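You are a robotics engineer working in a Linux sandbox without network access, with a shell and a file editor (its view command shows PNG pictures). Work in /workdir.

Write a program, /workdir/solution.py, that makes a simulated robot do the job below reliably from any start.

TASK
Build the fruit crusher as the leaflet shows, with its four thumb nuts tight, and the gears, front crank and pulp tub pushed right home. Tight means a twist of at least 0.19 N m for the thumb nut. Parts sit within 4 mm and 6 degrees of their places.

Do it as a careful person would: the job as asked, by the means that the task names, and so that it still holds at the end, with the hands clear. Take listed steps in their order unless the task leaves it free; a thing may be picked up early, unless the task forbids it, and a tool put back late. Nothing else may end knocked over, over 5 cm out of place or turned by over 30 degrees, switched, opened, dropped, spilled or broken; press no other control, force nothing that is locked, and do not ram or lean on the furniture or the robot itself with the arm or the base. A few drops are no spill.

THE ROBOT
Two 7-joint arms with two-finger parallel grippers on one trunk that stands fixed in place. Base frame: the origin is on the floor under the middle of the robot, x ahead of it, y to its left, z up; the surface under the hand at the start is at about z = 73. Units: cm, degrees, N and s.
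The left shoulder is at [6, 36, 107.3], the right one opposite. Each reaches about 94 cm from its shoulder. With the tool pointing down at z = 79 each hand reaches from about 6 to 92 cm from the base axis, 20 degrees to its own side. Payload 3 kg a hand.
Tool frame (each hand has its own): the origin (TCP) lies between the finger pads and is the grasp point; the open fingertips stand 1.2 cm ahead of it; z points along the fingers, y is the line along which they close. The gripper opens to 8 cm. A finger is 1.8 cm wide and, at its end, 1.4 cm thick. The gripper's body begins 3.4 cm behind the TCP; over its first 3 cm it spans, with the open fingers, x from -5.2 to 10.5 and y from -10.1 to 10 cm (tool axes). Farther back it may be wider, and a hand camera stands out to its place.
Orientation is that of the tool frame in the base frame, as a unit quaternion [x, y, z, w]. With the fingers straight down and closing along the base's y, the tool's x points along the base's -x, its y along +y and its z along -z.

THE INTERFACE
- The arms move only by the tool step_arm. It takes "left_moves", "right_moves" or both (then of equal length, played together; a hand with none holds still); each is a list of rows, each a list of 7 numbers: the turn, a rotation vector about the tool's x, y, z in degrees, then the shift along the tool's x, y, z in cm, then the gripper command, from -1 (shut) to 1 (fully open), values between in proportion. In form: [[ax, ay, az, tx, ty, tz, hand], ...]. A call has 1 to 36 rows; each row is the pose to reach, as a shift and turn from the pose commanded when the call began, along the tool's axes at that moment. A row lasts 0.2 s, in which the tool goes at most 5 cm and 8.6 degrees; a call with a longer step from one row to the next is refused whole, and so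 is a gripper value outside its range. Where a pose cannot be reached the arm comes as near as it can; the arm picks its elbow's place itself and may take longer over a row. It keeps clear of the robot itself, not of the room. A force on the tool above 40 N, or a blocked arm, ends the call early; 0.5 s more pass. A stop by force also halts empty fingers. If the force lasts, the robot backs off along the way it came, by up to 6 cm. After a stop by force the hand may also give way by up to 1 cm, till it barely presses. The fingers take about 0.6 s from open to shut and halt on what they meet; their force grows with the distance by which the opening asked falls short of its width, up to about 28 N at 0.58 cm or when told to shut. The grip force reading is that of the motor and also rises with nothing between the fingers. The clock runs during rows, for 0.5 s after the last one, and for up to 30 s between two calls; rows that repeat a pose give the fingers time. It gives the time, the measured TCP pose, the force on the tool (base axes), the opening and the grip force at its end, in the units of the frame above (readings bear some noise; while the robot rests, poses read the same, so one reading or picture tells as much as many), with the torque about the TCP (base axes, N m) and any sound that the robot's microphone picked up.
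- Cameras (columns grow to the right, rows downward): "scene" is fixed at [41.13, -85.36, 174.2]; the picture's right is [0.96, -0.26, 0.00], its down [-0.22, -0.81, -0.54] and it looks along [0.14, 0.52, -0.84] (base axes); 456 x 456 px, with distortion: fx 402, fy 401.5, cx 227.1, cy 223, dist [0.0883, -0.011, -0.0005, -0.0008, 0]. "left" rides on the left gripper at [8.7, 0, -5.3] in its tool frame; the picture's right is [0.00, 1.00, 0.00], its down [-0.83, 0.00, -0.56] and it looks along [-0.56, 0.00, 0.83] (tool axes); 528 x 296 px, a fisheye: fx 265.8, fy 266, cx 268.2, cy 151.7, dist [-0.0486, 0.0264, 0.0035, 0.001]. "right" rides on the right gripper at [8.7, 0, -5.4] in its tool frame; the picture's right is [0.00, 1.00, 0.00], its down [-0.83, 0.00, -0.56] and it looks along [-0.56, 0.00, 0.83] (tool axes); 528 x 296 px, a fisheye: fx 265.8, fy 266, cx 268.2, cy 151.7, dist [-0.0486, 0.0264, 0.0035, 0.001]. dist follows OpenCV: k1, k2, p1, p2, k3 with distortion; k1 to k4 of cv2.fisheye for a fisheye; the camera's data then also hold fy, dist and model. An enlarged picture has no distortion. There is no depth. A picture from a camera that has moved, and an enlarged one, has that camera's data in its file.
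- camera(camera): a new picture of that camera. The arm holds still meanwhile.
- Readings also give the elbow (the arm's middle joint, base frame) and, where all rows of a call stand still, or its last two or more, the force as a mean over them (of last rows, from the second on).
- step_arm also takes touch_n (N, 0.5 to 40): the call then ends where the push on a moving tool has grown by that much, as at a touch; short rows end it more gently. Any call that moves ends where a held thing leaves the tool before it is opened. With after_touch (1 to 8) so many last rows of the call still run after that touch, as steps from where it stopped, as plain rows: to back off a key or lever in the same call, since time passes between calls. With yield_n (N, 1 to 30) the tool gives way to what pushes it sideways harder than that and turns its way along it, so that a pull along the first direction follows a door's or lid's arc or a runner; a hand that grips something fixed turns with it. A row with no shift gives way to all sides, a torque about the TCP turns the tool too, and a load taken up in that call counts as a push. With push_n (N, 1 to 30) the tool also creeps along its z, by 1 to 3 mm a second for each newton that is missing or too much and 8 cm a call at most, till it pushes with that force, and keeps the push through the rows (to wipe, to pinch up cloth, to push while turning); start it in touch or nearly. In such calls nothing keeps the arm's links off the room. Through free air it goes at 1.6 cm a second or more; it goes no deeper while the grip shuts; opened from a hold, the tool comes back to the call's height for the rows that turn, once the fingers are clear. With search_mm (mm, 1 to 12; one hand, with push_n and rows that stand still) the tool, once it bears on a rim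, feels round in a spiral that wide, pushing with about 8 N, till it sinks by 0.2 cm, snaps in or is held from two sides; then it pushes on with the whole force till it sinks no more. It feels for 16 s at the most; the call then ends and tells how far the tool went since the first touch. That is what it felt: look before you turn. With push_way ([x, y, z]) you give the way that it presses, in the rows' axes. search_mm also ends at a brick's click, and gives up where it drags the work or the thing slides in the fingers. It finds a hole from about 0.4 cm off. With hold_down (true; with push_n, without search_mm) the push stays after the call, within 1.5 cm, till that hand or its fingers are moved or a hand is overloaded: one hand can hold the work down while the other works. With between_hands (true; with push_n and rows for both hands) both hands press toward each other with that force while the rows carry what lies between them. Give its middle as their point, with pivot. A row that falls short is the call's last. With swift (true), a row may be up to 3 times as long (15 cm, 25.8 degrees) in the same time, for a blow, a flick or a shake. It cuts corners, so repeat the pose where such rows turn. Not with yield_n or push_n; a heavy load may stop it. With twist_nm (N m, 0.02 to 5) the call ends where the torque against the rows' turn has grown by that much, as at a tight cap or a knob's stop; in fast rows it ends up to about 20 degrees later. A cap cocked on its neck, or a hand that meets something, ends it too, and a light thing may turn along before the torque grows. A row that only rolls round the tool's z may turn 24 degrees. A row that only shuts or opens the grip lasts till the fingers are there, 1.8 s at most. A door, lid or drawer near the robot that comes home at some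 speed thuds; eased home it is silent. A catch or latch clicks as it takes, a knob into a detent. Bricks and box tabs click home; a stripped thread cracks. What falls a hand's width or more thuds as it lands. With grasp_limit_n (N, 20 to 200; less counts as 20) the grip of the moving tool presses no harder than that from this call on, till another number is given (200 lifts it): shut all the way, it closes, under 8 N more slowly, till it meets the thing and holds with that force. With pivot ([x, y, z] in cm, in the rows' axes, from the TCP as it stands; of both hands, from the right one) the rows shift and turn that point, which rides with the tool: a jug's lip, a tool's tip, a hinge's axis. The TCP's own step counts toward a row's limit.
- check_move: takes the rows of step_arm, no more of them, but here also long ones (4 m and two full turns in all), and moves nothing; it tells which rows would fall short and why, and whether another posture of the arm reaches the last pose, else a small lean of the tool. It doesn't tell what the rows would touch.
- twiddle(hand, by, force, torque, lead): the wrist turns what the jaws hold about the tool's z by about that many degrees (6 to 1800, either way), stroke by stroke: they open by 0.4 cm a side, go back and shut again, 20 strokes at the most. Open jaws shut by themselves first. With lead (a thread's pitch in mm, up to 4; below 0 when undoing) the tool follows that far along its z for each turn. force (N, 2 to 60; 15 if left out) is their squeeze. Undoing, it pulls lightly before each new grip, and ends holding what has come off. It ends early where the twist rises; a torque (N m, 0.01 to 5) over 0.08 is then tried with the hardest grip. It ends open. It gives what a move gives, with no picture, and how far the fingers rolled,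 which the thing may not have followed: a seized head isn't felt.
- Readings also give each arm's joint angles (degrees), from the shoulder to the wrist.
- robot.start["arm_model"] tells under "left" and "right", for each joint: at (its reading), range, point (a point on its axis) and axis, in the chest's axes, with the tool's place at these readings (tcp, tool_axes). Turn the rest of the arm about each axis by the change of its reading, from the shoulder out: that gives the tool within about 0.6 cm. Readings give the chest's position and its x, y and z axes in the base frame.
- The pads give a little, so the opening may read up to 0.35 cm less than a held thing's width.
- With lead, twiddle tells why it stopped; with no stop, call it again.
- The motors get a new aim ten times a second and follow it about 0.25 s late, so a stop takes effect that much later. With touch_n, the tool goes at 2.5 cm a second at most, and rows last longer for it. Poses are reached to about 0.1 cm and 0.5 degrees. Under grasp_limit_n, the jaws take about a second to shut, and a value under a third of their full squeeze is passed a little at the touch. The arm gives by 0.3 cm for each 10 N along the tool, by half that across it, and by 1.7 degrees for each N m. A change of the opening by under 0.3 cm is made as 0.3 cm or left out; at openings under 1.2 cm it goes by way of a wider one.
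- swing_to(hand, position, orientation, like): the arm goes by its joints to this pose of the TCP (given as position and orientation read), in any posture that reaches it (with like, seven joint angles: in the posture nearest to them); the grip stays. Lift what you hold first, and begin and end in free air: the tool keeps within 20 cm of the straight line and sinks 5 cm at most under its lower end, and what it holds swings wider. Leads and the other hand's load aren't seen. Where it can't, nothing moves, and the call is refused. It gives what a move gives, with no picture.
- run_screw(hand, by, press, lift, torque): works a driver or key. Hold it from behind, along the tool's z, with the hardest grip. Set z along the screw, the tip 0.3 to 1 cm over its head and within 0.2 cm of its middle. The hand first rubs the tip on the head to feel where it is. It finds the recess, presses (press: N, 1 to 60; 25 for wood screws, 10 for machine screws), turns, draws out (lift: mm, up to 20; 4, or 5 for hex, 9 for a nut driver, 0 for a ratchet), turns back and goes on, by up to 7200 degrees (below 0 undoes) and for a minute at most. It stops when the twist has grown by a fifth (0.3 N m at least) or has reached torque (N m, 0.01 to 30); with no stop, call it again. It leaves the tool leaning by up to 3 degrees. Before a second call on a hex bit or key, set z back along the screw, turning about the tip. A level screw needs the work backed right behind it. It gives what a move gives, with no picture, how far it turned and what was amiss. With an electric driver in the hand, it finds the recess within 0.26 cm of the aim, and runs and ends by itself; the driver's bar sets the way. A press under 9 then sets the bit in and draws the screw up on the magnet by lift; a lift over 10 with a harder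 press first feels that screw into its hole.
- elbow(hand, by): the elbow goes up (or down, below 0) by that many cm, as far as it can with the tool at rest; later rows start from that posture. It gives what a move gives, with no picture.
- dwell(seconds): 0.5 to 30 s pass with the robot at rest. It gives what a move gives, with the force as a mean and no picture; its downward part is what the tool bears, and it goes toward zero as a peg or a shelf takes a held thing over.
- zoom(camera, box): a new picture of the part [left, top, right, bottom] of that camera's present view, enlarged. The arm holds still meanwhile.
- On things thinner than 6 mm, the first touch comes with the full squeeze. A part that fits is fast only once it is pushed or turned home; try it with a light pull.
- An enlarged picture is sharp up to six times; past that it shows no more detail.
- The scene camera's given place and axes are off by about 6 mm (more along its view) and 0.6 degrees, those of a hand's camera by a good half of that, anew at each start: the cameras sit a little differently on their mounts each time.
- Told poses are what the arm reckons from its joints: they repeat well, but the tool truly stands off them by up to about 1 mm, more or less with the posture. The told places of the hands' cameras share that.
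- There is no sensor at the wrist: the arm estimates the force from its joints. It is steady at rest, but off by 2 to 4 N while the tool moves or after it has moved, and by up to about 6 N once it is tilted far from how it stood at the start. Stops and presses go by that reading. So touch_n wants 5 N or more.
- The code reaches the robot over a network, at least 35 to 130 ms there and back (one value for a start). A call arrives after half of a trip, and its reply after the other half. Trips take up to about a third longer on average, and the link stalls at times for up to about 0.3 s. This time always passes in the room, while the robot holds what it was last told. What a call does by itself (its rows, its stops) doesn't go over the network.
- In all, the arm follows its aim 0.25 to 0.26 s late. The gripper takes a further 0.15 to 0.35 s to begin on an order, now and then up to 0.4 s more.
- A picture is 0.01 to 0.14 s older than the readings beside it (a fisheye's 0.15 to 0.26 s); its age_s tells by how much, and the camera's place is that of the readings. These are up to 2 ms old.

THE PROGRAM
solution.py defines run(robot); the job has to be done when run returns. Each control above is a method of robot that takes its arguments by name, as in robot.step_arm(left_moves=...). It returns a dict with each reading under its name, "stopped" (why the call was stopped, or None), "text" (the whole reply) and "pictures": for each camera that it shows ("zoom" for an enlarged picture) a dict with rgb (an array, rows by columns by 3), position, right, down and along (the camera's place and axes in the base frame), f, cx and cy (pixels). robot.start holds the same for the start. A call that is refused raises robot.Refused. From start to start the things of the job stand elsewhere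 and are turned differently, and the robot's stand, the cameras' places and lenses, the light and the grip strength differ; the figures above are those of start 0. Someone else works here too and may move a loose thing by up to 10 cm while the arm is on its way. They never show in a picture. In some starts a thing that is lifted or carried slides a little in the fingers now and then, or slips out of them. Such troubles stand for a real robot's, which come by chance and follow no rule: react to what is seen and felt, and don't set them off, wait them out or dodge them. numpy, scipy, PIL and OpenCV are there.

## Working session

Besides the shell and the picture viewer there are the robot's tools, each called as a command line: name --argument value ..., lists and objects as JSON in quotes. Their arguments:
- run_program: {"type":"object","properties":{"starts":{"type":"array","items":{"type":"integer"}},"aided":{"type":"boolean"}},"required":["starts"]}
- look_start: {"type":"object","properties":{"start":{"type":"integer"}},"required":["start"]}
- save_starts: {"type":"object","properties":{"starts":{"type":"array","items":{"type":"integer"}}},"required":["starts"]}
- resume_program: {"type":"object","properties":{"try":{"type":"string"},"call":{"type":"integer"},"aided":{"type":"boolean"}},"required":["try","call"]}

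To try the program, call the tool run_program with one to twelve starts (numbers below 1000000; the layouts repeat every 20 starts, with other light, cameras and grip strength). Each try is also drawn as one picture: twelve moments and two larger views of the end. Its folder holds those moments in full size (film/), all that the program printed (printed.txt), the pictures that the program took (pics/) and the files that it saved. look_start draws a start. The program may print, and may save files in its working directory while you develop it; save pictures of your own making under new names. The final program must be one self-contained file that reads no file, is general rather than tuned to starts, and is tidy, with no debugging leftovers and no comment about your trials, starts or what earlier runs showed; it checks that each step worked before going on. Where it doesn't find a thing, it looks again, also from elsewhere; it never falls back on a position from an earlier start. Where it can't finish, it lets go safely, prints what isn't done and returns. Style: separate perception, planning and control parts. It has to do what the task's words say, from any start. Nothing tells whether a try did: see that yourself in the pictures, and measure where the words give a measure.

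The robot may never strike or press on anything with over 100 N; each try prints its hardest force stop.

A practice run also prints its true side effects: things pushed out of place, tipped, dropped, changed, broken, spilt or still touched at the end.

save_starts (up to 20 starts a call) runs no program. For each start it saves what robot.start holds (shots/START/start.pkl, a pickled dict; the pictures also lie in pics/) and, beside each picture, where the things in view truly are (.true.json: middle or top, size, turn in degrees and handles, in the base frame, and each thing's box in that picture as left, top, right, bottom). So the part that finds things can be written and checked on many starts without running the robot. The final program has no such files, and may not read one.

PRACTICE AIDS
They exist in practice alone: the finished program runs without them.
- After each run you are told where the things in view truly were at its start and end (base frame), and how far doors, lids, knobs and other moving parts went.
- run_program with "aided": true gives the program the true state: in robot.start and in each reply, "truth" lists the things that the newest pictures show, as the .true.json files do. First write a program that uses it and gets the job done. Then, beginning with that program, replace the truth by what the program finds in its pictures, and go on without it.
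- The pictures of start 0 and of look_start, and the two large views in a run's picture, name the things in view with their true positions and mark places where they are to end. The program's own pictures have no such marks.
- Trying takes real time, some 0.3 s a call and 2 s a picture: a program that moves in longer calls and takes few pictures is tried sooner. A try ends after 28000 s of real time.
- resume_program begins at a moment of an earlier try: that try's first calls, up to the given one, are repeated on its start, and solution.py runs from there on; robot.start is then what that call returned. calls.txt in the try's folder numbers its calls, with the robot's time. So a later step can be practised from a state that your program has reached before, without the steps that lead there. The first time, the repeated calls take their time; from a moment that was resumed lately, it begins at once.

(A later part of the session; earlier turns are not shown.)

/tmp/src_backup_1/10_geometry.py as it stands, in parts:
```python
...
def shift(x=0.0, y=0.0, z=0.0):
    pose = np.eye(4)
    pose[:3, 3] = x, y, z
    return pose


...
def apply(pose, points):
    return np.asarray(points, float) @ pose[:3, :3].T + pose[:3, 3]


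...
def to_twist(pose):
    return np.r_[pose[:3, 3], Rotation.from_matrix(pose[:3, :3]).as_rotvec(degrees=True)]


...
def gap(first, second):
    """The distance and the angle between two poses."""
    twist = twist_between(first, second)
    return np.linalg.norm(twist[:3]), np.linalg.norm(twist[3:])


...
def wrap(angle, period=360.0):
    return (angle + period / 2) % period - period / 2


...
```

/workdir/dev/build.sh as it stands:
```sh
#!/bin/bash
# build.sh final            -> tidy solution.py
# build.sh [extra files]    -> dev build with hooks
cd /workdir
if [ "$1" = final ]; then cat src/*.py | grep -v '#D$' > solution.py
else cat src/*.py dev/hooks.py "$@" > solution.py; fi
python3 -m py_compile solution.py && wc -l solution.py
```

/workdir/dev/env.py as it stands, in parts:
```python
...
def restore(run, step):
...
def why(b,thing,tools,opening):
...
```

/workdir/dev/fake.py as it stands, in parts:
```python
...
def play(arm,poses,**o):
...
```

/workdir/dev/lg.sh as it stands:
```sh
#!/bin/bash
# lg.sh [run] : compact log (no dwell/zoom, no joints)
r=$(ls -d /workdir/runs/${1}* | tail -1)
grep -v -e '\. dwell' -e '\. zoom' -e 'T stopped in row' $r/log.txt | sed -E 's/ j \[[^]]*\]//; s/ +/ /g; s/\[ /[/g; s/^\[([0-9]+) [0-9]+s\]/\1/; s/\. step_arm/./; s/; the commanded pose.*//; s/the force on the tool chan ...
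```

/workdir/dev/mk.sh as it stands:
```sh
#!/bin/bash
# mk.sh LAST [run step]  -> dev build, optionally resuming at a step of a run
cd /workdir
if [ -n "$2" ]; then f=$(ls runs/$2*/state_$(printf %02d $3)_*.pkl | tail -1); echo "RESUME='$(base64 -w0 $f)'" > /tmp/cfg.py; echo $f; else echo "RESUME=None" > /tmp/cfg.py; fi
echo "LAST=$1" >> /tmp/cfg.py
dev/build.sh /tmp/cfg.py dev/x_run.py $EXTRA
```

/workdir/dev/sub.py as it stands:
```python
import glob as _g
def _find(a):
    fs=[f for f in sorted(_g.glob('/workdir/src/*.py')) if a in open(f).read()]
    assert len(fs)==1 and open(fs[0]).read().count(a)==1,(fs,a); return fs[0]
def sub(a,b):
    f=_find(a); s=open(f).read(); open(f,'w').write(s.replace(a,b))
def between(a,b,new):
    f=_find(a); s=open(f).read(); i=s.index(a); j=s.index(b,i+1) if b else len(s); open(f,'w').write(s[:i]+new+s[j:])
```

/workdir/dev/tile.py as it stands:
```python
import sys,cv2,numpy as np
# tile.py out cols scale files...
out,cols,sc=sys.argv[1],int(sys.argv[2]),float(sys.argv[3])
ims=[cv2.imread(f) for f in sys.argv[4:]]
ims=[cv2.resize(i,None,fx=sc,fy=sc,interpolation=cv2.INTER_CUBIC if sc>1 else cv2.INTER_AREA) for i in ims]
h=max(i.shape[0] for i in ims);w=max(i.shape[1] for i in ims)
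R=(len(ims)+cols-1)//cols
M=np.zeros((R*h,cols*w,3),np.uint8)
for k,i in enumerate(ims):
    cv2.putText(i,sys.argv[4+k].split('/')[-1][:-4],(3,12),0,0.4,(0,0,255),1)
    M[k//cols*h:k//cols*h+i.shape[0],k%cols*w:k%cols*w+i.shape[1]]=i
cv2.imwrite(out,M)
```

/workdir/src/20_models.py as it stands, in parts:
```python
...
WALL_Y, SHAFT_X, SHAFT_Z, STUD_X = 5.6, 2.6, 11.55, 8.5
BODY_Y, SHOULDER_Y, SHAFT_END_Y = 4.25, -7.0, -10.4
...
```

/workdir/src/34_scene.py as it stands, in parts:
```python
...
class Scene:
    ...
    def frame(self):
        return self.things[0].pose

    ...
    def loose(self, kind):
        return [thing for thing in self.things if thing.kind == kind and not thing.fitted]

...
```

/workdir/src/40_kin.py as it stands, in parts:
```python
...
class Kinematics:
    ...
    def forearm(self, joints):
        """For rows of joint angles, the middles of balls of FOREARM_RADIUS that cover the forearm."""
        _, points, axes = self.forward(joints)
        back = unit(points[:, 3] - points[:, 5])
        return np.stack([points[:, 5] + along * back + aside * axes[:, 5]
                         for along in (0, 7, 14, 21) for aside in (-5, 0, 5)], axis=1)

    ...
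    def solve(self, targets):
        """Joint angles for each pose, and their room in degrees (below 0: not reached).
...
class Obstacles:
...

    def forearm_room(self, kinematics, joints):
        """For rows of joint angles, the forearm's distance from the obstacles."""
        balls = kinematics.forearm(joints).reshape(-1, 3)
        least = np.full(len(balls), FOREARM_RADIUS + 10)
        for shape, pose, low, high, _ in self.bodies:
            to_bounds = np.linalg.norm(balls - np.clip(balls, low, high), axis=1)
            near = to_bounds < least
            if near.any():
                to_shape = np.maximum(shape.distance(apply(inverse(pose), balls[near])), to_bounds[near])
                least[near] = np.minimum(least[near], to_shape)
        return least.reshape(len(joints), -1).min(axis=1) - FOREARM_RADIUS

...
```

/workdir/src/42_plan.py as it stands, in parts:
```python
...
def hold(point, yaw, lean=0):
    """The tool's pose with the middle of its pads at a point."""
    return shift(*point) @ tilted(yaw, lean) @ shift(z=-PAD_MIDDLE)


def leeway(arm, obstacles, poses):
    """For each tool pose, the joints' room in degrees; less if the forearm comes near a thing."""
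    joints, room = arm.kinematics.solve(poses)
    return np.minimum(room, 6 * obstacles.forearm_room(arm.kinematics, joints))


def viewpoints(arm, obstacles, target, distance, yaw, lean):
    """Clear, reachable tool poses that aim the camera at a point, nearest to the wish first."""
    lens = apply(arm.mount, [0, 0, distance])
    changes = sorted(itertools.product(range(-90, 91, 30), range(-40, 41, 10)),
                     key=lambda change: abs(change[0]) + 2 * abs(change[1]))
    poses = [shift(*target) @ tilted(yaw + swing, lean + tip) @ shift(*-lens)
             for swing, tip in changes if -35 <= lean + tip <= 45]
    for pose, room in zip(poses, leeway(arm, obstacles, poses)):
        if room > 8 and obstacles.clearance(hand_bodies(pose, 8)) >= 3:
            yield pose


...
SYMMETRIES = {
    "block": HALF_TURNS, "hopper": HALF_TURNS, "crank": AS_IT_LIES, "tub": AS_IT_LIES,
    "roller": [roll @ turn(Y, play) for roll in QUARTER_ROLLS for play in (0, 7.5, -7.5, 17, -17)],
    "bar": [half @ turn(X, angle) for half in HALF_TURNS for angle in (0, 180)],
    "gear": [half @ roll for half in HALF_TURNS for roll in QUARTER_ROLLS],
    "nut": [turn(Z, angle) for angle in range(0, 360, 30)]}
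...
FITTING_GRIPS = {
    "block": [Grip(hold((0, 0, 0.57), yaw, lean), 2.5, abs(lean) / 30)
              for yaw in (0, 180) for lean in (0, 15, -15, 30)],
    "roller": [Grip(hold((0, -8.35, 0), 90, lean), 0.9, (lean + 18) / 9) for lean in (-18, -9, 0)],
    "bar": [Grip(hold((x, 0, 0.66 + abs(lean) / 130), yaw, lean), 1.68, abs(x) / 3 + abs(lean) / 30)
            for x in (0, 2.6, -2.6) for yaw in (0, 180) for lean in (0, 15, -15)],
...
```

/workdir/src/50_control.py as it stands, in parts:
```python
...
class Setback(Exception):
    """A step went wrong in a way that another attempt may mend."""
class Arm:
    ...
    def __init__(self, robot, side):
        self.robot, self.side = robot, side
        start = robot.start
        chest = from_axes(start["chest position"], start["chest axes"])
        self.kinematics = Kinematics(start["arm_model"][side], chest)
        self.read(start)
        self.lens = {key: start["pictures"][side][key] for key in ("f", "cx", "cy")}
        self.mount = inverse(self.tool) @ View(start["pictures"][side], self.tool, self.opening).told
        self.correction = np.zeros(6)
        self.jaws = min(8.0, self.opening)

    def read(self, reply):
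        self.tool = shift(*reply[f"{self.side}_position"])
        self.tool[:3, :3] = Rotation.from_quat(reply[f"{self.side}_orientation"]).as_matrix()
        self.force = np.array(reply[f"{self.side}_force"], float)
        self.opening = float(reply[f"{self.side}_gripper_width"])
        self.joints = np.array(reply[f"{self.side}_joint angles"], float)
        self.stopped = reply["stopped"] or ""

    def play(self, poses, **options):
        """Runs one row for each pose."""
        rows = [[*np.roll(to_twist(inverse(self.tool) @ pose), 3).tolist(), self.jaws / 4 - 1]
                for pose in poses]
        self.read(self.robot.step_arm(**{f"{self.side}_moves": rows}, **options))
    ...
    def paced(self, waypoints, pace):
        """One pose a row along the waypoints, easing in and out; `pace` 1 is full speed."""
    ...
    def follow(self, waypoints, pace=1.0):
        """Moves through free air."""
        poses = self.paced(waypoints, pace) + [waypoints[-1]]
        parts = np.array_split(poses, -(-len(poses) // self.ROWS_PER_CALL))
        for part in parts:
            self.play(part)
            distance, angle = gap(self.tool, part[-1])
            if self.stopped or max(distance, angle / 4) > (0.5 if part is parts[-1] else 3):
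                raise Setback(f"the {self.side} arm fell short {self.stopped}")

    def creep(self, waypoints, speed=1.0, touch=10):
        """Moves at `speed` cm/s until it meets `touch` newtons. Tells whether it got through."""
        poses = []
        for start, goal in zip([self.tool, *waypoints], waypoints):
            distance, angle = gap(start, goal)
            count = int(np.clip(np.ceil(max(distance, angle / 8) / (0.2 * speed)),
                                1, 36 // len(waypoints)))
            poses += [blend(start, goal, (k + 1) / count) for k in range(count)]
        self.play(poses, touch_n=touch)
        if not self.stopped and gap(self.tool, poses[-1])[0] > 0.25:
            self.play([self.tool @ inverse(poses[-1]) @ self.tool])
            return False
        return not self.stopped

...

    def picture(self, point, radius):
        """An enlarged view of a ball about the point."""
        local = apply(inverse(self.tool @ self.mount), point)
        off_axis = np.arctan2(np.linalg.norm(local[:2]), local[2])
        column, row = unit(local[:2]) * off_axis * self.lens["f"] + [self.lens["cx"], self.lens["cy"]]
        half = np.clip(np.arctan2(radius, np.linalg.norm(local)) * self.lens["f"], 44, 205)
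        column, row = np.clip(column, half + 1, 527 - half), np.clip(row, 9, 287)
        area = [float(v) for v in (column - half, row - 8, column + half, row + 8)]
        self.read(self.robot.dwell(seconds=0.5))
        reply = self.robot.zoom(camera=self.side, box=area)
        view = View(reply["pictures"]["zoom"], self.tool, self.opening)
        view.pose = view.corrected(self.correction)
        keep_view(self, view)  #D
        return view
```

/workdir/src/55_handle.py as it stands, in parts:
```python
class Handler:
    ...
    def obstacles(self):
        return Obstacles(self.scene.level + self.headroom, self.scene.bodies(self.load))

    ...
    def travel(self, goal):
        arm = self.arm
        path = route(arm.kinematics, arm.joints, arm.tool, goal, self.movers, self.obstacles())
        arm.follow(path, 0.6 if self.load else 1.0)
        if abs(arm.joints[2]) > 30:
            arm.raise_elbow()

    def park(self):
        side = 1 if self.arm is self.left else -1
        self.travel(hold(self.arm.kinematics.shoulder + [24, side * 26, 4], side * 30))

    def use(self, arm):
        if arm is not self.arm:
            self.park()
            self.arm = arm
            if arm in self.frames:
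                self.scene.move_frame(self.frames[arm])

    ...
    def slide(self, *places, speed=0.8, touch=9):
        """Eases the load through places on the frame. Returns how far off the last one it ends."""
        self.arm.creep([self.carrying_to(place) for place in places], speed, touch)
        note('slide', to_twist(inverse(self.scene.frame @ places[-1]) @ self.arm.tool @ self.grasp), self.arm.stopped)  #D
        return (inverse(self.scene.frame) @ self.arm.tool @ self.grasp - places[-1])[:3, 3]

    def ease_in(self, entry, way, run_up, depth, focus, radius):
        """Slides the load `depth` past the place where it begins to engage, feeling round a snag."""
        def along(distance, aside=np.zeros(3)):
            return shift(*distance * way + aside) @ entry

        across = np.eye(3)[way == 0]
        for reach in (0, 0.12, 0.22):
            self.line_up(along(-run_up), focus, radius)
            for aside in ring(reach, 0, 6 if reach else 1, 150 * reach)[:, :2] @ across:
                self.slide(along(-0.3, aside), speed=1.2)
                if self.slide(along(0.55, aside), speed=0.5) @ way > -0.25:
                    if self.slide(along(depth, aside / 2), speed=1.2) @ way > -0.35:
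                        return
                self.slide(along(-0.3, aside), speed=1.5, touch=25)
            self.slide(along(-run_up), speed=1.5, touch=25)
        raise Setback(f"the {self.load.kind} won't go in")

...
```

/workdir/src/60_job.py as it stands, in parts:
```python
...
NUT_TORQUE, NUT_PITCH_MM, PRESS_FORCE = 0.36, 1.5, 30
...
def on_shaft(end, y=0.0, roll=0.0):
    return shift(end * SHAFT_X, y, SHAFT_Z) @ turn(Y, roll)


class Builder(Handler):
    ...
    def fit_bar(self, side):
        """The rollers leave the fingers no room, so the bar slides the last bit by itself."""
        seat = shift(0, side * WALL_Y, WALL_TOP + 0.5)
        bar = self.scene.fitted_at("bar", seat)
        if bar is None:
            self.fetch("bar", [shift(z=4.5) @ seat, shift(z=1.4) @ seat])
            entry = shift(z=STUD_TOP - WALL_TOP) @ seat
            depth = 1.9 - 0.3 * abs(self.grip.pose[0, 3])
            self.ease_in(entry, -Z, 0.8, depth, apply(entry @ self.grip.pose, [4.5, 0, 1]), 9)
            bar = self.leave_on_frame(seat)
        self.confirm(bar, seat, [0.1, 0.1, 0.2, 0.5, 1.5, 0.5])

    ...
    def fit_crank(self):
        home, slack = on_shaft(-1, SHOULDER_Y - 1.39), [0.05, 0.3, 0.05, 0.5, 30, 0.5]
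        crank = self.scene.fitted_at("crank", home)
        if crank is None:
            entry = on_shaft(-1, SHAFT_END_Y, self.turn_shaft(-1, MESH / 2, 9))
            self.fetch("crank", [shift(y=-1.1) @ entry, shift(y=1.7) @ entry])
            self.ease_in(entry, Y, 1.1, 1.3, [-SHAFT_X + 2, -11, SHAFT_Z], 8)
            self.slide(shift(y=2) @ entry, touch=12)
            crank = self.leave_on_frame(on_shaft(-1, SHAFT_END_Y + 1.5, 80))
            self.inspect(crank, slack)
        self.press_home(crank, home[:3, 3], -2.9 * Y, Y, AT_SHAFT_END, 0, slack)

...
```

```bash
cd /workdir && cat > /tmp/a.py <<'EOF'
exec(open('/workdir/dev/env.py').read())
b=restore('027_start132',14)
g=b.scene.loose('gear')[0]; print(to_twist(g.pose), b.scene.frame[:3,3])
entry=on_shaft(-1,SHAFT_END_Y-.695,-7.5)
for gi,grip in enumerate(FITTING_GRIPS['gear']):
    print('put',gi,why(b,g,[b.scene.frame@shift(y=y)@entry@grip.pose for y in (-.9,1.75)],1.7))
    for s,S in enumerate(SYMMETRIES['gear']):
        t=g.pose@S@grip.pose
        if t[2,2]<-.6: print('    pick',s,round(np.degrees(np.arccos(-t[2,2]))),why(b,g,[t,t@shift(z=-7.5),shift(z=10)@t],2.6))
EOF
python3 /tmp/a.py
```

```text
Traceback (most recent call last):
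  File "/tmp/a.py", line 3, in <module>
    g=b.scene.loose('gear')[0]; print(to_twist(g.pose), b.scene.frame[:3,3])
      ~~~~~~~~~~~~~~~~~~~~~^^^
IndexError: list index out of range
```

```bash
cd /workdir; dev/lg.sh 027_start137 190 | awk '$1>=301 && $1<=322' | head -52; python3 dev/tile.py view/t.png 3 0.8 runs/027_start137/o0300.jpg runs/027_start137/o0310.jpg runs/027_start137/o0383.jpg
```

```text
301 . r 2 [0.14 0.16 0.19 0.06 -0.03 0.47 -1. ] {'touch_n': 9} p [77.12 -20.62 89.73] F [0.3 -2. -0.4] w 1.67 g 41.1 
301 slide [-0.03 0.02 -0. -0.09 0.19 0.19] 
302 . r 9 [-0.09 -0.19 0.19 -0.02 -0.03 0.84 -1. ] {'touch_n': 9} p [77.17 -20.67 89.31] F [-1. -1. 6.8] w 1.67 g 41.2 
303 . r 1 [0.09 0.07 0.39 -0.03 -0.02 -0.42 -1. ] p [77.09 -20.71 89.32] F [-0.6 -0.9 0.4] w 1.67 g 40.4 
303 slide [-0.06 -0.05 0.44 -0.09 0.07 -0.39] 
304 . r 2 [-0.09 -0.07 -0.39 -0.06 0.06 -0.42 -1. ] {'touch_n': 25} p [77.21 -20.65 89.78] F [-0.6 -0.8 -1.6] w 1.67 g 41.3 
304 slide [0.07 0.01 0.04 -0.09 -0.04 -0.39] 
305 . r 2 [-0.09 0.04 -0.39 0.06 -0. -0.46 -1. ] {'touch_n': 25} p [77.12 -20.69 90.22] F [-0.5 0.2 -1.1] w 1.67 g 41.0 
305 slide [-0.02 -0.04 -0.02 -0.09 -0.04 0.07] 
307 load bar [-0.72 -0.2 0.06 -1.23 1.59 -0.11] 0.862
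307 frame [-0.04 -0.06 -0.02 0.09 -0.06 -0.03] 0.694
307 line up [-0.33 0.08 -0.02 -1.4 -1.08 -0.42]
308 . r 1 [1.41 -1.08 0.4 0.33 0.08 0.02 -1. ] {'touch_n': 10} p [76.8 -20.58 90.23] F [-0.8 0.4 -1.6] w 1.67 g 41.1 
310 load bar [-0.71 -0.22 0.07 -2.06 1.57 -0.07] 0.869
310 frame [-0.03 -0.07 -0.01 0.13 0.07 0.01] 0.679
310 line up [0.02 -0.03 -0.02 -0.81 -0.02 0.11]
311 . r 3 [0.81 -0.02 -0.13 -0.12 0.02 0.52 -1. ] {'touch_n': 9} p [76.96 -20.58 89.66] F [-1.4 -0.5 -1.2] w 1.67 g 40.9 
311 slide [0.02 -0.01 -0.08 0.12 0.02 -0.01] 
312 . r 8 [0.12 -0.02 -0.01 0.04 0.04 0.77 -1. ] {'touch_n': 9} p [76.94 -20.58 89.33] F [-1.7 -0.9 7. ] w 1.67 g 40.7 
313 . r 1 [-0.23 0.48 0.12 -0.01 -0.03 -0.44 -1. ] p [76.89 -20.58 89.35] F [-1.6 -0.6 -0.5] w 1.67 g 40.5 
313 slide [-0.06 -0. 0.47 0.12 0.36 -0.13] 
314 . r 2 [0.12 -0.37 -0.12 -0.06 -0. -0.39 -1. ] {'touch_n': 25} p [77. -20.55 89.77] F [-1.9 -0.9 -3.4] w 1.67 g 41.1 
314 slide [0.05 0.03 0.04 0.24 0.25 -0.12] 
315 . r 1 [0.23 -0.25 -0.12 0.15 0.06 0.02 -1. ] {'touch_n': 9} p [76.86 -20.5 89.73] F [-1.8 -0.6 -1.9] w 1.67 g 41.0 
315 slide [0.01 -0.03 -0.01 -0.23 -0.09 0.34] 
316 . r 9 [-0.22 0.1 0.34 0.03 0.04 0.84 -1. ] {'touch_n': 9} p [76.85 -20.47 89.32] F [0.2 -1.8 1.6] w 1.67 g 41.3 stopped in row 9 (right hand): TOUCH
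316 slide [-0. 0.02 0.43 0. 0.02 0.11] stopped in row 9 (right hand): TOUCH
317 . r 2 [0.01 -0.02 0.11 -0.01 -0.03 -0.42 -1. ] {'touch_n': 25} p [76.83 -20.47 89.71] F [0.9 -1.1 -2.2] w 1.67 g 41.1 
317 slide [-0.02 0.02 -0.03 0. 0.02 0.11] 
318 . r 1 [0.01 -0.02 0.11 0.09 -0.06 -0.03 -1. ] {'touch_n': 9} p [76.75 -20.54 89.8 ] F [0.4 -2.4 -1. ] w 1.67 g 40.7 
318 slide [0.01 -0. 0.05 0.01 -0.22 -0.35] 
319 . r 10 [0. 0.2 -0.35 0.04 0.04 0.91 -1. ] {'touch_n': 9} p [76.74 -20.49 89.32] F [-0.6 -1.4 1.7] w 1.67 g 41.5 stopped in row 10 (right hand): TOUCH
319 slide [0.01 0.05 0.42 0.01 -0.22 -0.35] stopped in row 10 (right hand): TOUCH
320 . r 2 [0. 0.2 -0.35 -0.01 -0.05 -0.42 -1. ] {'touch_n': 25} p [76.65 -20.54 89.7 ] F [0.6 -1. -0.5] w 1.67 g 41.1 
320 slide [-0.09 -0.02 -0.04 -0.22 0.14 0.1 ] 
321 . r 1 [-0.22 -0.13 0.11 -0.06 -0.11 -0.04 -1. ] {'touch_n': 9} p [76.77 -20.65 89.79] F [1. -0.6 -0.8] w 1.67 g 41.0 
321 slide [0.05 -0.01 0.06 0.23 0.37 0.22] 
322 . r 10 [0.24 -0.36 0.23 0.08 0.03 0.9 -1. ] {'touch_n': 9} p [76.73 -20.64 89.31] F [0.8 0.2 1. ] w 1.67 g 40.6 stopped in row 10 (right hand): TOUCH
322 slide [0.03 0. 0.4 0.12 -0.44 0.12] stopped in row 10 (right hand): TOUCH
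```

View /workdir/view/t.png

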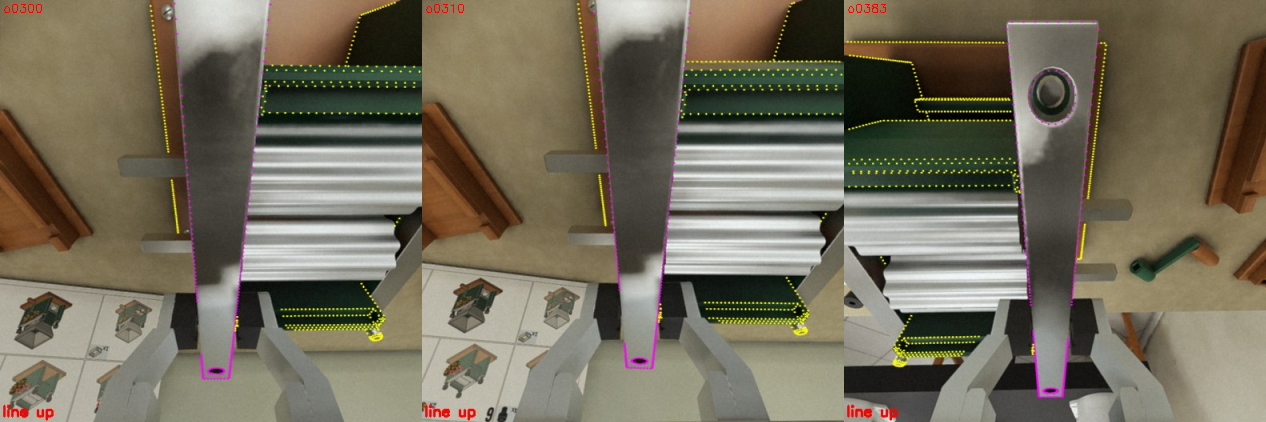

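```bash
cd /workdir && cat > /tmp/e.py <<'EOF'
exec(open('/workdir/dev/sub.py').read())
# control
sub('''        self.jaws = min(8.0, self.opening)
''','''        self.jaws = min(8.0, self.opening)
        self.missed = []
''')
sub('''        self.stopped = reply["stopped"] or ""
''','''        self.stopped = reply["stopped"] or ""
        # The shoulder has two sets of angles for each posture; the flipped one is near its limits.
        self.flipped = abs(self.joints[2]) > 90
        if self.flipped:
            self.joints[:3] = wrap(self.joints[:3] * [1, -1, 1] + [180, 0, 180])
''')
between('''        poses = self.paced(waypoints, pace) + [waypoints[-1]]
''','''    def creep(''','''        poses = self.paced(waypoints, pace)
        parts = np.array_split(poses, -(-len(poses) // self.ROWS_PER_CALL))
        for part in parts:
            self.play(self.paced(part, pace) + [part[-1]])
            distance, angle = gap(self.tool, part[-1])
            if self.stopped or max(distance, angle / 4) > (0.5 if part is parts[-1] else 3):
                self.missed.append(poses[-1])
                raise Setback(f"the {self.side} arm fell short {self.stopped}")

''')
sub('''    def picture(self, point, radius):''','''    def unwind(self):
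        """Swings the joints back to their usual posture. The hand must be well in the clear."""
        self.read(self.robot.swing_to(
            hand=self.side, position=self.tool[:3, 3].tolist(),
            orientation=Rotation.from_matrix(self.tool[:3, :3]).as_quat().tolist(),
            like=self.kinematics.solve([self.tool])[0][0].tolist()))

    def picture(self, point, radius):''')
# planning
between('''def leeway(''','''def viewpoints(''','''def leeway(arm, obstacles, poses):
    """For each tool pose, the joints' room in degrees.

    It counts for less where the forearm comes near a thing or the other shoulder, and where
    the arm has failed to get before.
    """
    poses, kinematics = np.array(poses), arm.kinematics
    joints, room = kinematics.solve(poses)
    balls = kinematics.forearm(joints)
    to_shoulder = np.linalg.norm(balls - kinematics.shoulder * [1, -1, 1], axis=2).min(axis=1)
    room = np.minimum(room, 6 * np.minimum(obstacles.forearm_room(balls), to_shoulder - 20))
    for missed in arm.missed:
        room -= 25 * (np.abs(poses - missed) < [0.3, 0.3, 0.3, 3]).all(axis=(1, 2))
    return room


''')
sub('''    def forearm_room(self, kinematics, joints):
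        """For rows of joint angles, the forearm's distance from the obstacles."""
        balls = kinematics.forearm(joints).reshape(-1, 3)
''','''    def forearm_room(self, forearms):
        """For each row of balls that cover a forearm, its distance from the obstacles."""
        balls = forearms.reshape(-1, 3)
''')
sub("least.reshape(len(joints), -1)","least.reshape(len(forearms), -1)")
# handler
sub('''        self.travel(hold(self.arm.kinematics.shoulder + [24, side * 26, 4], side * 30))
''','''        self.travel(hold(self.arm.kinematics.shoulder + [14, side * 40, 4], side * 60))
        if self.arm.flipped or abs(self.arm.joints[2]) > 40:
            self.arm.unwind()
''')
sub('''        if arm is not self.arm:
            self.park()''','''        if arm is not self.arm or arm.flipped:
            self.park()''')
sub('''    def ease_in(self, entry, way, run_up, depth, focus, radius):
        """Slides the load `depth` past the place where it begins to engage, feeling round a snag."""
''','''    def ease_in(self, entry, way, run_up, depth, focus, radius, force=9):
        """Slides the load `depth` past the place where it begins to engage, feeling round a snag."""
''')
sub('''                    if self.slide(along(depth, aside / 2), speed=1.2) @ way > -0.35:
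                        return
''','''                    rest = self.slide(along(depth, aside / 2), speed=11 / force, touch=force)
                    if rest @ way > -0.2 - force / 60:
                        return
''')
# job
sub('''            self.ease_in(entry, -Z, 0.8, depth, apply(entry @ self.grip.pose, [4.5, 0, 1]), 9)
''','''            focus = apply(entry @ self.grip.pose, [4.5 + max(0, self.grasp[0, 3]), 0, 1])
            self.ease_in(entry, -Z, 0.8, depth, focus, 9)
''')
sub('''            self.ease_in(entry, Y, 1.1, 1.3, [-SHAFT_X + 2, -11, SHAFT_Z], 8)
            self.slide(shift(y=2) @ entry, touch=12)
''','''            self.ease_in(entry, Y, 1.1, 1.85, [-SHAFT_X + 2, -11, SHAFT_Z], 8, PRESS_FORCE)
''')
EOF
python3 /tmp/e.py && grep -n "def wrap" -A4 src/10_geometry.py && dev/mk.sh 18 027_start129 15
```

```text
85:def wrap(angle, period=360.0):
86-    return (angle + period / 2) % period - period / 2
87-
88-
89-def unit(vectors):
runs/027_start129/state_15_475.pkl
2200 solution.py
```

```bash
cd /workdir && dev/mk.sh 18 && timeout 500 python3 dev/fake.py 18 2>&1 | tail -25 | cut -c1-200
```

```text
2200 solution.py
18 24s blo:R-1.4 blo:R-1.0 blo:L4.1 blo:R3.2~,R-1.3 rol:R8.5 rol:R8.9 bar:L3.8 bar:R6.2~,L2.5 nut:R-1.2 nut:R-0.8 nut:R-0.1 nut:L1.4 gea:R10.3,sR1.3 gea:R10.1,sR1.7 cra:R3.2~,R2.3,sR0.6 dow: hop:R-1.7
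```

run_program --starts '[120,121,123,124,125,126,127,128,130,133,134,135]' --aided true

```text
start 120: the program ran to its end; ended at 1556 s after 447 calls; force stops 1, the hardest at 40 N; side effects: none; picture: runs/029_start120/film.png
truly, at the start (base frame, cm): bearing block middle [42.2, 27.6, 74.3], turned 67.0 degrees; bearing block middle [51.3, 22.9, 74.3], turned -176.0 degrees; bearing block middle [47.3, -6.3, 74.3], turned 145.0 degrees; bearing block middle [74.0, -0.1, 74.3], turned 179.0 degrees; fluted roller middle [58.4, -55.6, 76.6], turned -1.0 degrees; gear middle [45.8, -59.0, 77.1], turned 3.0 degrees; keeper bar middle [35.3, 8.6, 73.5], turned -177.0 degrees; fluted roller middle [66.8, -55.7, 76.6], turned 179.0 degrees; gear middle [46.1, -64.4, 77.1], turned 3.0 degrees; keeper bar middle [42.0, -20.6, 73.5], turned -21.0 degrees; crank middle [46.1, -41.5, 74.1], turned 20.0 degrees; hopper middle [75.1, 26.7, 76.9], turned 54.0 degrees; pulp tub middle [61.3, -0.1, 75.5], turned -124.0 degrees; thumb nut middle [40.5, 19.7, 74.6], turned -157.0 degrees; thumb nut middle [46.3, 17.7, 74.6], turned -70.0 degrees; thumb nut middle [42.2, 7.2, 74.6], turned -112.0 degrees
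truly, at the end (base frame, cm): bearing block middle [62.6, -14.4, 84.2], turned 90.0 degrees; bearing block middle [57.4, -14.4, 84.2], turned -90.0 degrees; bearing block middle [62.6, -25.6, 84.2], turned -90.0 degrees; bearing block middle [57.4, -25.6, 84.2], turned 90.0 degrees; fluted roller middle [57.4, -21.6, 84.5], turned 0.0 degrees; gear middle [45.8, -59.0, 77.1], turned 3.0 degrees; keeper bar middle [59.9, -14.3, 86.0], turned -90.0 degrees; fluted roller middle [62.7, -21.6, 84.5], turned 0.0 degrees; gear middle [46.1, -64.4, 77.1], turned 3.0 degrees; keeper bar middle [60.0, -25.6, 86.0], turned -90.0 degrees; crank middle [46.1, -41.5, 74.1], turned 20.0 degrees; hopper middle [75.1, 26.7, 76.9], turned 54.0 degrees; pulp tub middle [61.3, -0.1, 75.5], turned -124.0 degrees; thumb nut middle [68.5, -14.4, 88.1], turned 101.0 degrees; thumb nut middle [51.5, -14.4, 88.1], turned -88.0 degrees; thumb nut middle [78.0, -48.6, 74.1], turned 108.0 degrees
rear right thumb nut: the nut is not on the frame
front right thumb nut: the nut is not where it was
front right thumb nut: the nut is not where it was
front right thumb nut: the nut is not where it was
front right thumb nut: the nut is not where it was
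front right thumb nut: the nut is not where it was
front right thumb nut: the nut is not where it was
GAVE UP at 12 front right thumb nut

start 121: the simulator could not run this start; take another

start 123: the simulator could not run this start; take another

start 124: the program ran to its end; ended at 2221 s after 792 calls; force stops 0; side effects: none; picture: runs/029_start124/film.png
truly, at the start (base frame, cm): bearing block middle [37.3, 7.4, 74.3], turned 177.0 degrees; bearing block middle [56.3, 18.0, 74.3], turned 141.0 degrees; bearing block middle [49.8, 18.3, 74.3], turned -130.0 degrees; bearing block middle [55.3, 4.9, 74.3], turned -123.0 degrees; fluted roller middle [58.3, -49.8, 76.6], turned 10.0 degrees; gear middle [47.3, -52.3, 77.1], turned -1.0 degrees; keeper bar middle [41.2, -12.1, 73.5], turned 23.0 degrees; fluted roller middle [66.6, -48.4, 76.6], turned -170.0 degrees; gear middle [47.2, -57.7, 77.1], turned -1.0 degrees; keeper bar middle [50.2, -30.3, 73.5], turned 78.0 degrees; crank middle [42.9, -40.1, 74.1], turned 0.0 degrees; hopper middle [55.2, 33.0, 76.9], turned -111.0 degrees; pulp tub middle [69.5, 4.6, 75.5], turned -104.0 degrees; thumb nut middle [41.6, 23.0, 74.6], turned -38.0 degrees; thumb nut middle [44.7, 18.2, 74.6], turned -88.0 degrees; thumb nut middle [40.0, 12.7, 74.6], turned 161.0 degrees
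truly, at the end (base frame, cm): bearing block middle [57.4, -9.4, 84.2], turned 89.0 degrees; bearing block middle [62.5, -9.4, 84.2], turned 90.0 degrees; bearing block middle [57.3, -20.6, 84.2], turned -90.0 degrees; bearing block middle [62.6, -20.6, 84.2], turned -90.0 degrees; fluted roller middle [57.3, -16.6, 84.5], turned 179.0 degrees; gear middle [62.5, -22.6, 84.5], turned 0.0 degrees; keeper bar middle [60.0, -9.4, 86.0], turned -90.0 degrees; fluted roller middle [62.5, -16.6, 84.5], turned 0.0 degrees; gear middle [57.3, -22.6, 84.5], turned 179.0 degrees; keeper bar middle [59.9, -20.6, 86.0], turned 90.0 degrees; crank middle [57.5, -27.2, 81.0], turned 6.0 degrees; hopper middle [55.2, 33.0, 76.9], turned -111.0 degrees; pulp tub middle [69.5, 4.6, 75.5], turned -104.0 degrees; thumb nut middle [68.5, -9.4, 88.1], turned -50.0 degrees; thumb nut middle [68.5, -20.6, 88.1], turned -101.0 degrees; thumb nut middle [51.5, -9.4, 88.1], turned 141.0 degrees
front left thumb nut: the nut can't be lined up
front gear: the gear can't be lined up
crank straight down: the crank doesn't hang straight down
crank straight down: the crank doesn't hang straight down
crank straight down: the crank doesn't hang straight down
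crank straight down: the crank doesn't hang straight down
crank straight down: the crank doesn't hang straight down
crank straight down: the crank doesn't hang straight down
GAVE UP at 16 crank straight down

start 125: the program did not end by itself; ended at 112 s after 80 calls; force stops 0; side effects: none; picture: runs/029_start125/film.png
truly, at the start (base frame, cm): bearing block middle [56.1, 17.0, 74.3], turned -124.0 degrees; bearing block middle [46.8, 22.7, 74.3], turned 125.0 degrees; bearing block middle [40.2, -16.4, 74.3], turned 150.0 degrees; bearing block middle [43.2, 7.4, 74.3], turned 9.0 degrees; fluted roller middle [55.4, -51.8, 76.6], turned 13.0 degrees; gear middle [37.0, -51.0, 77.1], turned -6.0 degrees; keeper bar middle [34.3, -16.3, 73.5], turned -6.0 degrees; fluted roller middle [63.5, -49.9, 76.6], turned -167.0 degrees; gear middle [36.4, -56.4, 77.1], turned -6.0 degrees; keeper bar middle [50.4, -30.7, 73.5], turned -96.0 degrees; crank middle [41.1, -40.9, 74.1], turned 10.0 degrees; hopper middle [63.4, 33.2, 76.9], turned -79.0 degrees; pulp tub middle [61.3, 2.3, 75.5], turned -91.0 degrees; thumb nut middle [43.5, 15.8, 74.6], turned -78.0 degrees; thumb nut middle [39.7, 21.2, 74.6], turned 17.0 degrees; thumb nut middle [38.6, 15.3, 74.6], turned -92.0 degrees
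truly, at the end (base frame, cm): bearing block middle [56.1, 17.0, 74.3], turned -124.0 degrees; bearing block middle [46.8, 22.7, 74.3], turned 125.0 degrees; bearing block middle [40.2, -16.4, 74.3], turned 150.0 degrees; bearing block middle [43.2, 7.4, 74.3], turned 9.0 degrees; fluted roller middle [55.4, -51.8, 76.6], turned 13.0 degrees; gear middle [37.0, -51.0, 77.1], turned -6.0 degrees; keeper bar middle [34.3, -16.3, 73.5], turned -6.0 degrees; fluted roller middle [63.5, -49.9, 76.6], turned -167.0 degrees; gear middle [36.4, -56.4, 77.1], turned -6.0 degrees; keeper bar middle [50.4, -30.7, 73.5], turned -96.0 degrees; crank middle [41.1, -40.9, 74.1], turned 10.0 degrees; hopper middle [63.4, 33.2, 76.9], turned -79.0 degrees; pulp tub middle [61.3, 2.3, 75.5], turned -91.0 degrees; thumb nut middle [43.5, 15.8, 74.6], turned -78.0 degrees; thumb nut middle [39.7, 21.2, 74.6], turned 17.0 degrees; thumb nut middle [38.6, 15.3, 74.6], turned -92.0 degrees

start 126: the simulator could not run this start; take another

start 127: the simulator could not run this start; take another

start 128: the simulator could not run this start; take another

start 130: the simulator could not run this start; take another

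start 133: the program ran to its end; ended at 566 s after 314 calls; force stops 1, the hardest at 40 N; side effects: none; picture: runs/029_start133/film.png
truly, at the start (base frame, cm): bearing block middle [49.0, 18.5, 74.3], turned -74.0 degrees; bearing block middle [50.3, 24.7, 74.3], turned -45.0 degrees; bearing block middle [36.5, -1.6, 74.3], turned -128.0 degrees; bearing block middle [43.4, -35.6, 74.3], turned 161.0 degrees; fluted roller middle [59.6, -56.5, 76.6], turned -5.0 degrees; gear middle [48.5, -58.4, 77.1], turned 15.0 degrees; keeper bar middle [51.2, -41.8, 73.5], turned -91.0 degrees; fluted roller middle [68.0, -57.2, 76.6], turned 175.0 degrees; gear middle [49.9, -63.6, 77.1], turned 15.0 degrees; keeper bar middle [41.5, -19.1, 73.5], turned -6.0 degrees; crank middle [46.2, -48.7, 74.1], turned -3.0 degrees; hopper middle [63.9, 18.6, 76.9], turned 5.0 degrees; pulp tub middle [55.7, -0.8, 75.5], turned 127.0 degrees; thumb nut middle [42.5, 18.6, 74.6], turned -119.0 degrees; thumb nut middle [39.9, 7.7, 74.6], turned 100.0 degrees; thumb nut middle [42.8, 2.5, 74.6], turned -89.0 degrees
truly, at the end (base frame, cm): bearing block middle [62.6, -19.4, 84.2], turned -90.0 degrees; bearing block middle [57.4, -30.6, 84.2], turned -90.0 degrees; bearing block middle [57.4, -19.4, 84.2], turned -90.0 degrees; bearing block middle [62.6, -30.6, 84.2], turned 90.0 degrees; fluted roller middle [62.6, -26.8, 84.5], turned 0.0 degrees; gear middle [48.5, -58.4, 77.1], turned 15.0 degrees; keeper bar middle [51.2, -41.8, 73.5], turned -91.0 degrees; fluted roller middle [57.5, -26.6, 84.5], turned 0.0 degrees; gear middle [49.9, -63.6, 77.1], turned 15.0 degrees; keeper bar middle [60.0, -19.4, 86.0], turned 90.0 degrees; crank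 middle [46.2, -48.7, 74.1], turned -3.0 degrees; hopper middle [63.9, 18.6, 76.9], turned 5.0 degrees; pulp tub middle [55.7, -0.8, 75.5], turned 127.0 degrees; thumb nut middle [42.5, 18.6, 74.6], turned -119.0 degrees; thumb nut middle [39.9, 7.7, 74.6], turned 100.0 degrees; thumb nut middle [42.8, 2.5, 74.6], turned -89.0 degrees
left keeper bar: something is in the way of the bar
right keeper bar: something is in the way of the bar
right keeper bar: something is in the way of the bar
right keeper bar: something is in the way of the bar
right keeper bar: the right arm fell short stopped in row 2 (right hand): the force on the tool passed its limit at 40 N (the readings are from after the stop); the commanded pose is now the measured one
right keeper bar: something is in the way of the bar
right keeper bar: something is in the way of the bar
GAVE UP at 8 right keeper bar
clear: the right arm fell short

start 134: the simulator could not run this start; take another

start 135: the simulator could not run this start; take another
```

```bash
cd /workdir; ls -d runs/029*; for r in runs/029*; do echo $r $(ls $r | wc -l) $(tail -1 $r/log.txt 2>/dev/null | cut -c1-120); done; cat runs/029_start125/printed.txt | tail; cat /sys/fs/cgroup/memory.events /sys/fs/cgroup/memory.max /sys/fs/cgroup/memory.peak 2>/dev/null; free -m; df -h /workdir /tmp | cat; du -sh runs
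```

```text
runs/029_start120
runs/029_start121
runs/029_start123
runs/029_start124
runs/029_start125
runs/029_start126
runs/029_start127
runs/029_start128
runs/029_start130
runs/029_start133
runs/029_start134
runs/029_start135
runs/029_start120 95 [447 1770s] T head pan, tilt: [-11.9, 51.7] | stops so far: 1, the hardest at 40 N
runs/029_start121 6 [81 685s] sightings crank [([45.8, -42.9], 0.68), ([45.9, -42.8], 0.13)]
runs/029_start123 6 [79 135s] sightings hopper [([75.2, 34.7], 0.79), ([75.3, 34.8], 0.79), ([66.6, 9.3], 0.21), ([66.6, 9.3], 0.24)]
runs/029_start124 158 [792 2362s] . step_arm r 17 [ 12.32 -44.05 -28.74 -8.4 -36.64 -49.53 -0.15] p [ 20.32 -76.14 111.79] F [ 0.6 -2.8
runs/029_start125 9 [80 105s] sightings gear rack [([37.0, -53.8], 0.68), ([36.9, -53.8], 0.65)]
runs/029_start126 6 [79 668s] sightings tub [([73.3, 5.1], 0.83), ([73.3, 5.1], 0.73), ([63.2, -0.8], 0.21), ([63.2, -0.7], 0.2)]
runs/029_start127 6 [80 667s] sightings hopper [([67.3, 29.6], 0.79), ([67.4, 29.6], 0.8), ([50.7, 11.1], 0.16), ([50.6, 11.1], 0.15)]
runs/029_start128 6 [79 120s] sightings gear rack [([39.8, -46.6], 0.67), ([39.8, -46.6], 0.66)]
runs/029_start130 6 [80 121s] sightings gear rack [([37.2, -43.4], 0.71), ([37.2, -43.4], 0.65)]
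runs/029_start133 63 [314 1063s] T stops so far: 1, the hardest at 40 N
runs/029_start134 6 [79 673s] sightings hopper [([67.2, 32.3], 0.81), ([67.2, 32.3], 0.81)]
runs/029_start135 6 [89 129s] sightings hopper [([69.9, 20.6], 0.86), ([69.9, 20.6], 0.86), ([68.1, -0.9], 0.2), ([68.1, -0.9], 0.21)]
               total        used        free      shared  buff/cache   available
Mem:            3984         285        3778          13          88        3699
Swap:              0           0           0
Filesystem      Size  Used Avail Use% Mounted on
/dev/vda        252G  2.5G   79G   4% /
/dev/vda        252G  2.5G   79G   4% /
1.1G	runs
```

```bash
cd /workdir && cat src/30_view.py; cat dev/t_stock.py
```

```text
# ======================================================================================
# Perception
# ======================================================================================

class View:
    """An undistorted picture from a hand camera, with the tool's pose and opening at the time.

    `told` is the camera's given pose and `pose` the one in use.
    """

    def __init__(self, picture, tool, opening):
        self.rgb = np.asarray(picture["rgb"])
        self.focal = float(picture["f"])
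        self.centre = np.array([picture["cx"], picture["cy"]], float)
        self.size = np.array(self.rgb.shape[1::-1])
        self.told = from_axes(picture["position"], [picture[k] for k in ("right", "down", "along")])
        self.pose, self.tool, self.opening = self.told, tool, opening
        self.screens = hand_bodies(tool, opening)[:3]
        tone = np.sqrt(self.rgb.astype(np.float32) + 8) * 16
        self.tone = cv2.GaussianBlur(tone, (0, 0), 0.8)

    def corrected(self, offset):
        """The camera's pose if it sits off its given mount by this twist, in the tool's axes."""
        return nudged(self.told, (np.reshape(offset, (2, 3)) @ self.tool[:3, :3].T).ravel())

    @property
    def eye(self):
        return self.pose[:3, 3]

    def scale_at(self, shape, pose):
        """Pixels to the cm at a body's middle."""
        return self.focal / np.linalg.norm(apply(pose, shape.middle) - self.eye)

    def project(self, points):
        local = apply(inverse(self.pose), points)
        return local[..., :2] / np.maximum(local[..., 2:], 1e-3) * self.focal + self.centre

    def shows(self, pixels, margin=3):
        return ((pixels >= margin) & (pixels <= self.size - 1 - margin)).all(axis=-1)

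    def on_level(self, pixels, z):
        """Where the rays through these pixels meet the level z."""
        flat = (np.asarray(pixels, float) - self.centre) / self.focal
        rays = np.concatenate([flat, np.ones_like(flat[..., :1])], axis=-1) @ self.pose[:3, :3].T
        return self.eye + rays * (z - self.eye[2]) / rays[..., 2:]

    def in_sight(self, points, others, swell):
        """Whether each point is hidden neither by the hand nor by one of the other bodies."""
        free = np.ones(len(points), bool)
        rays = unit(points - self.eye)
        for shape, pose in [*self.screens, *others]:
            aside = np.linalg.norm(np.cross(rays, apply(pose, shape.middle) - self.eye), axis=1)
            near = free & (aside < shape.radius + swell)
            if near.any():
                back = inverse(pose)
                free[near] = ~shape.hides(apply(back, self.eye), apply(back, points[near]), swell)
        return free

    def edges_of(self, shape, pose, others=()):
        """The shape's visible edge samples: indices, pixels, unit normals and lengths in pixels."""
        index = shape.outline(apply(inverse(pose), self.eye))
        index = index[self.shows(self.project(apply(pose, shape.points[index])))]
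        index = index[self.in_sight(apply(pose, shape.points[index]), others, 0.03)]
        pixels = self.project(apply(pose, shape.points[index]))
        along = self.project(apply(pose, shape.points[index] + shape.tangents[index])) - pixels
        return index, pixels, unit(along)[:, ::-1] * [1, -1], np.linalg.norm(along, axis=1)

    def steps_across(self, pixels, normals, reach):
        """The colour steps along each normal: their offsets in pixels and their strengths."""
        ticks = np.arange(-reach - 2, reach + 3)
        line = pixels[:, None] + normals[:, None] * ticks[:, None]
        side = (normals[:, ::-1] * [1, -1])[:, None] * 2
        rails = [cv2.remap(self.tone, (line + k * side).astype(np.float32), None,
                           cv2.INTER_LINEAR, borderMode=cv2.BORDER_REPLICATE) for k in (-1, 0, 1)]
        mean = sum(rails) / 3
        slope = np.linalg.norm(mean[:, 2:] - mean[:, :-2], axis=2) / 2
        skew = np.linalg.norm(rails[2] - rails[0], axis=2)[:, 2:-2] / 4
        before, here, after = slope[:, :-2], slope[:, 1:-1], slope[:, 2:]
        peak = (here >= before) & (here > after) & (here > 1.3) & (skew < 0.45 * here + 0.3)
        nudge = (before - after) / np.minimum(2 * (before - 2 * here + after), -1e-6)
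        return ticks[2:-2] + np.clip(nudge, -0.5, 0.5), here * peak

    def nearest_steps(self, pixels, normals, reach):
        """For each normal, the offset of the likeliest step and how far to trust it (0 to 1)."""
        offsets, strengths = self.steps_across(pixels, normals, int(np.ceil(reach)))
        trust = strengths / (strengths + 4)
        best = np.argmax(trust * np.exp(-(offsets / reach) ** 2), axis=1)
        rows = np.arange(len(pixels))
        return offsets[rows, best], trust[rows, best]

    def edge_distances(self):
        """For each of twelve directions, the distance in pixels to an edge that runs that way."""
        dx, dy = (cv2.Sobel(self.tone, cv2.CV_32F, *order) for order in ((1, 0), (0, 1)))
        xx, yy, xy = ((a * b).sum(axis=2) for a, b in ((dx, dx), (dy, dy), (dx, dy)))
        strength = np.sqrt(xx + yy)
        normal = np.arctan2(cv2.blur(2 * xy, (3, 3)), cv2.blur(xx - yy, (3, 3))) / 2
        floor = max(14.0, 2.2 * float(np.median(strength)))
        edges = cv2.Canny((strength * np.cos(normal)).astype(np.int16),
                          (strength * np.sin(normal)).astype(np.int16),
                          floor, 2 * floor, L2gradient=True) > 0
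        maps = []
        for direction in range(0, 180, 15):
            alike = np.abs(wrap(np.degrees(normal) + 90 - direction, 180)) < 18
            maps.append(cv2.distanceTransform((~(edges & alike)).astype(np.uint8), cv2.DIST_L2, 3))
        return np.array(maps)

    def segments(self):
        """The picture's straight edges, as pairs of pixels."""
        finder = cv2.createLineSegmentDetector()
        found = [finder.detect(np.ascontiguousarray(self.rgb[..., channel]))[0]
                 for channel in (0, 2)]
        ends = np.vstack([np.zeros((0, 1, 4)), *(f for f in found if f is not None)])
        return ends.reshape(-1, 2, 2)

    def colours(self):
        """Masks of the kit's colours; bare metal and white plastic count as pale."""
        smooth = cv2.GaussianBlur(self.rgb, (0, 0), 1.0)
        red, green, blue = np.log(smooth.astype(np.float32) + 6).transpose(2, 0, 1)
        warmth = red - blue
        ground = min(0.6, np.percentile(warmth, 70))
        masks = {"green": green - red > 0.25, "table": np.abs(warmth - ground) < 0.13}
        masks["pale"] = ~masks["green"] & (warmth < 0.8)
        masks["warm"] = (warmth > ground + 0.2) | ((smooth[..., 0] > 235) & (warmth > 0.1))
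        masks["dark"] = masks["pale"] & (green < np.percentile(green, 70) - 0.35)
        return masks

    def patches(self, colour):
        """The middle pixels of the patches of a colour, largest first."""
        _, _, sizes, middles = cv2.connectedComponentsWithStats(self.colours[colour].astype(np.uint8))
        return middles[1:][np.argsort(-sizes[1:, cv2.CC_STAT_AREA])]

    def coloured(self, colour, pixels):
        column, row = np.moveaxis(np.clip(np.rint(pixels), 0, self.size - 1).astype(int), -1, 0)
        return self.colours[colour][row, column] & self.shows(pixels, 0)

    def rate(self, shape, index, poses, tolerance):
        """For each pose, the share of these edge samples that fall near a like edge."""
        local = (inverse(self.pose) @ poses).astype(np.float32)
        spin = local[:, :3, :3].transpose(0, 2, 1)
        points = shape.points[index].astype(np.float32) @ spin + local[:, None, :3, 3]
        tangents = shape.tangents[index].astype(np.float32) @ spin
        flat = points[..., :2] / np.maximum(points[..., 2:], 0.1)
        along = tangents[..., :2] - flat * tangents[..., 2:]
        pixels = flat * self.focal + self.centre
        column, row = np.moveaxis(np.clip(np.rint(pixels), 0, self.size - 1).astype(int), -1, 0)
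        direction = np.rint(np.arctan2(along[..., 1], along[..., 0]) * 12 / np.pi).astype(int) % 12
        near = np.maximum(0, 1 - self.edge_distances[direction, row, column] / tolerance)
        weights = np.linalg.norm(along, axis=2)
        return (near * weights * self.shows(pixels, 0)).sum(axis=1) / weights.sum(axis=1)
exec(open('/workdir/dev/env.py').read())
for a in sys.argv[1:]:
    run=srun(int(a)) if a.isdigit() else a; k=int(run.split('start')[1])%20
    log=[]
    def note(*a): log.append(a[1][:3]+':'+','.join(f'{r:.2f}'[1:] for p,r in a[2] if r>.3))
    b=restore(run,1); V=[v for v in loadrun(run) if 460<v.focal<485 and v.opening>7 and v.call<90]
    sc=Scene(); sc.level=b.scene.level; sc.things.append(Thing('frame',b.scene.frame)); t0=time.time(); m=sc.take_stock(V)
    miss=[(kind,c.tolist()) for kind,c,yaw in truth(k) if min([np.linalg.norm((t.middle-c)[:2]) for t in sc.things if t.kind==kind]+[99])>1]
    print(k,len(V),round(time.time()-t0),m,miss,' '.join(log),flush=True)
    if not miss and not m and a.isdigit():
        f=glob.glob(f'/workdir/runs/{run}/state_01_*')[0]; d=pickle.load(open(f,'rb'))
        d['things']=[{x:v for x,v in t.__dict__.items() if x!='shape'} for t in sc.things]; pickle.dump(d,open(f,'wb'))
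```

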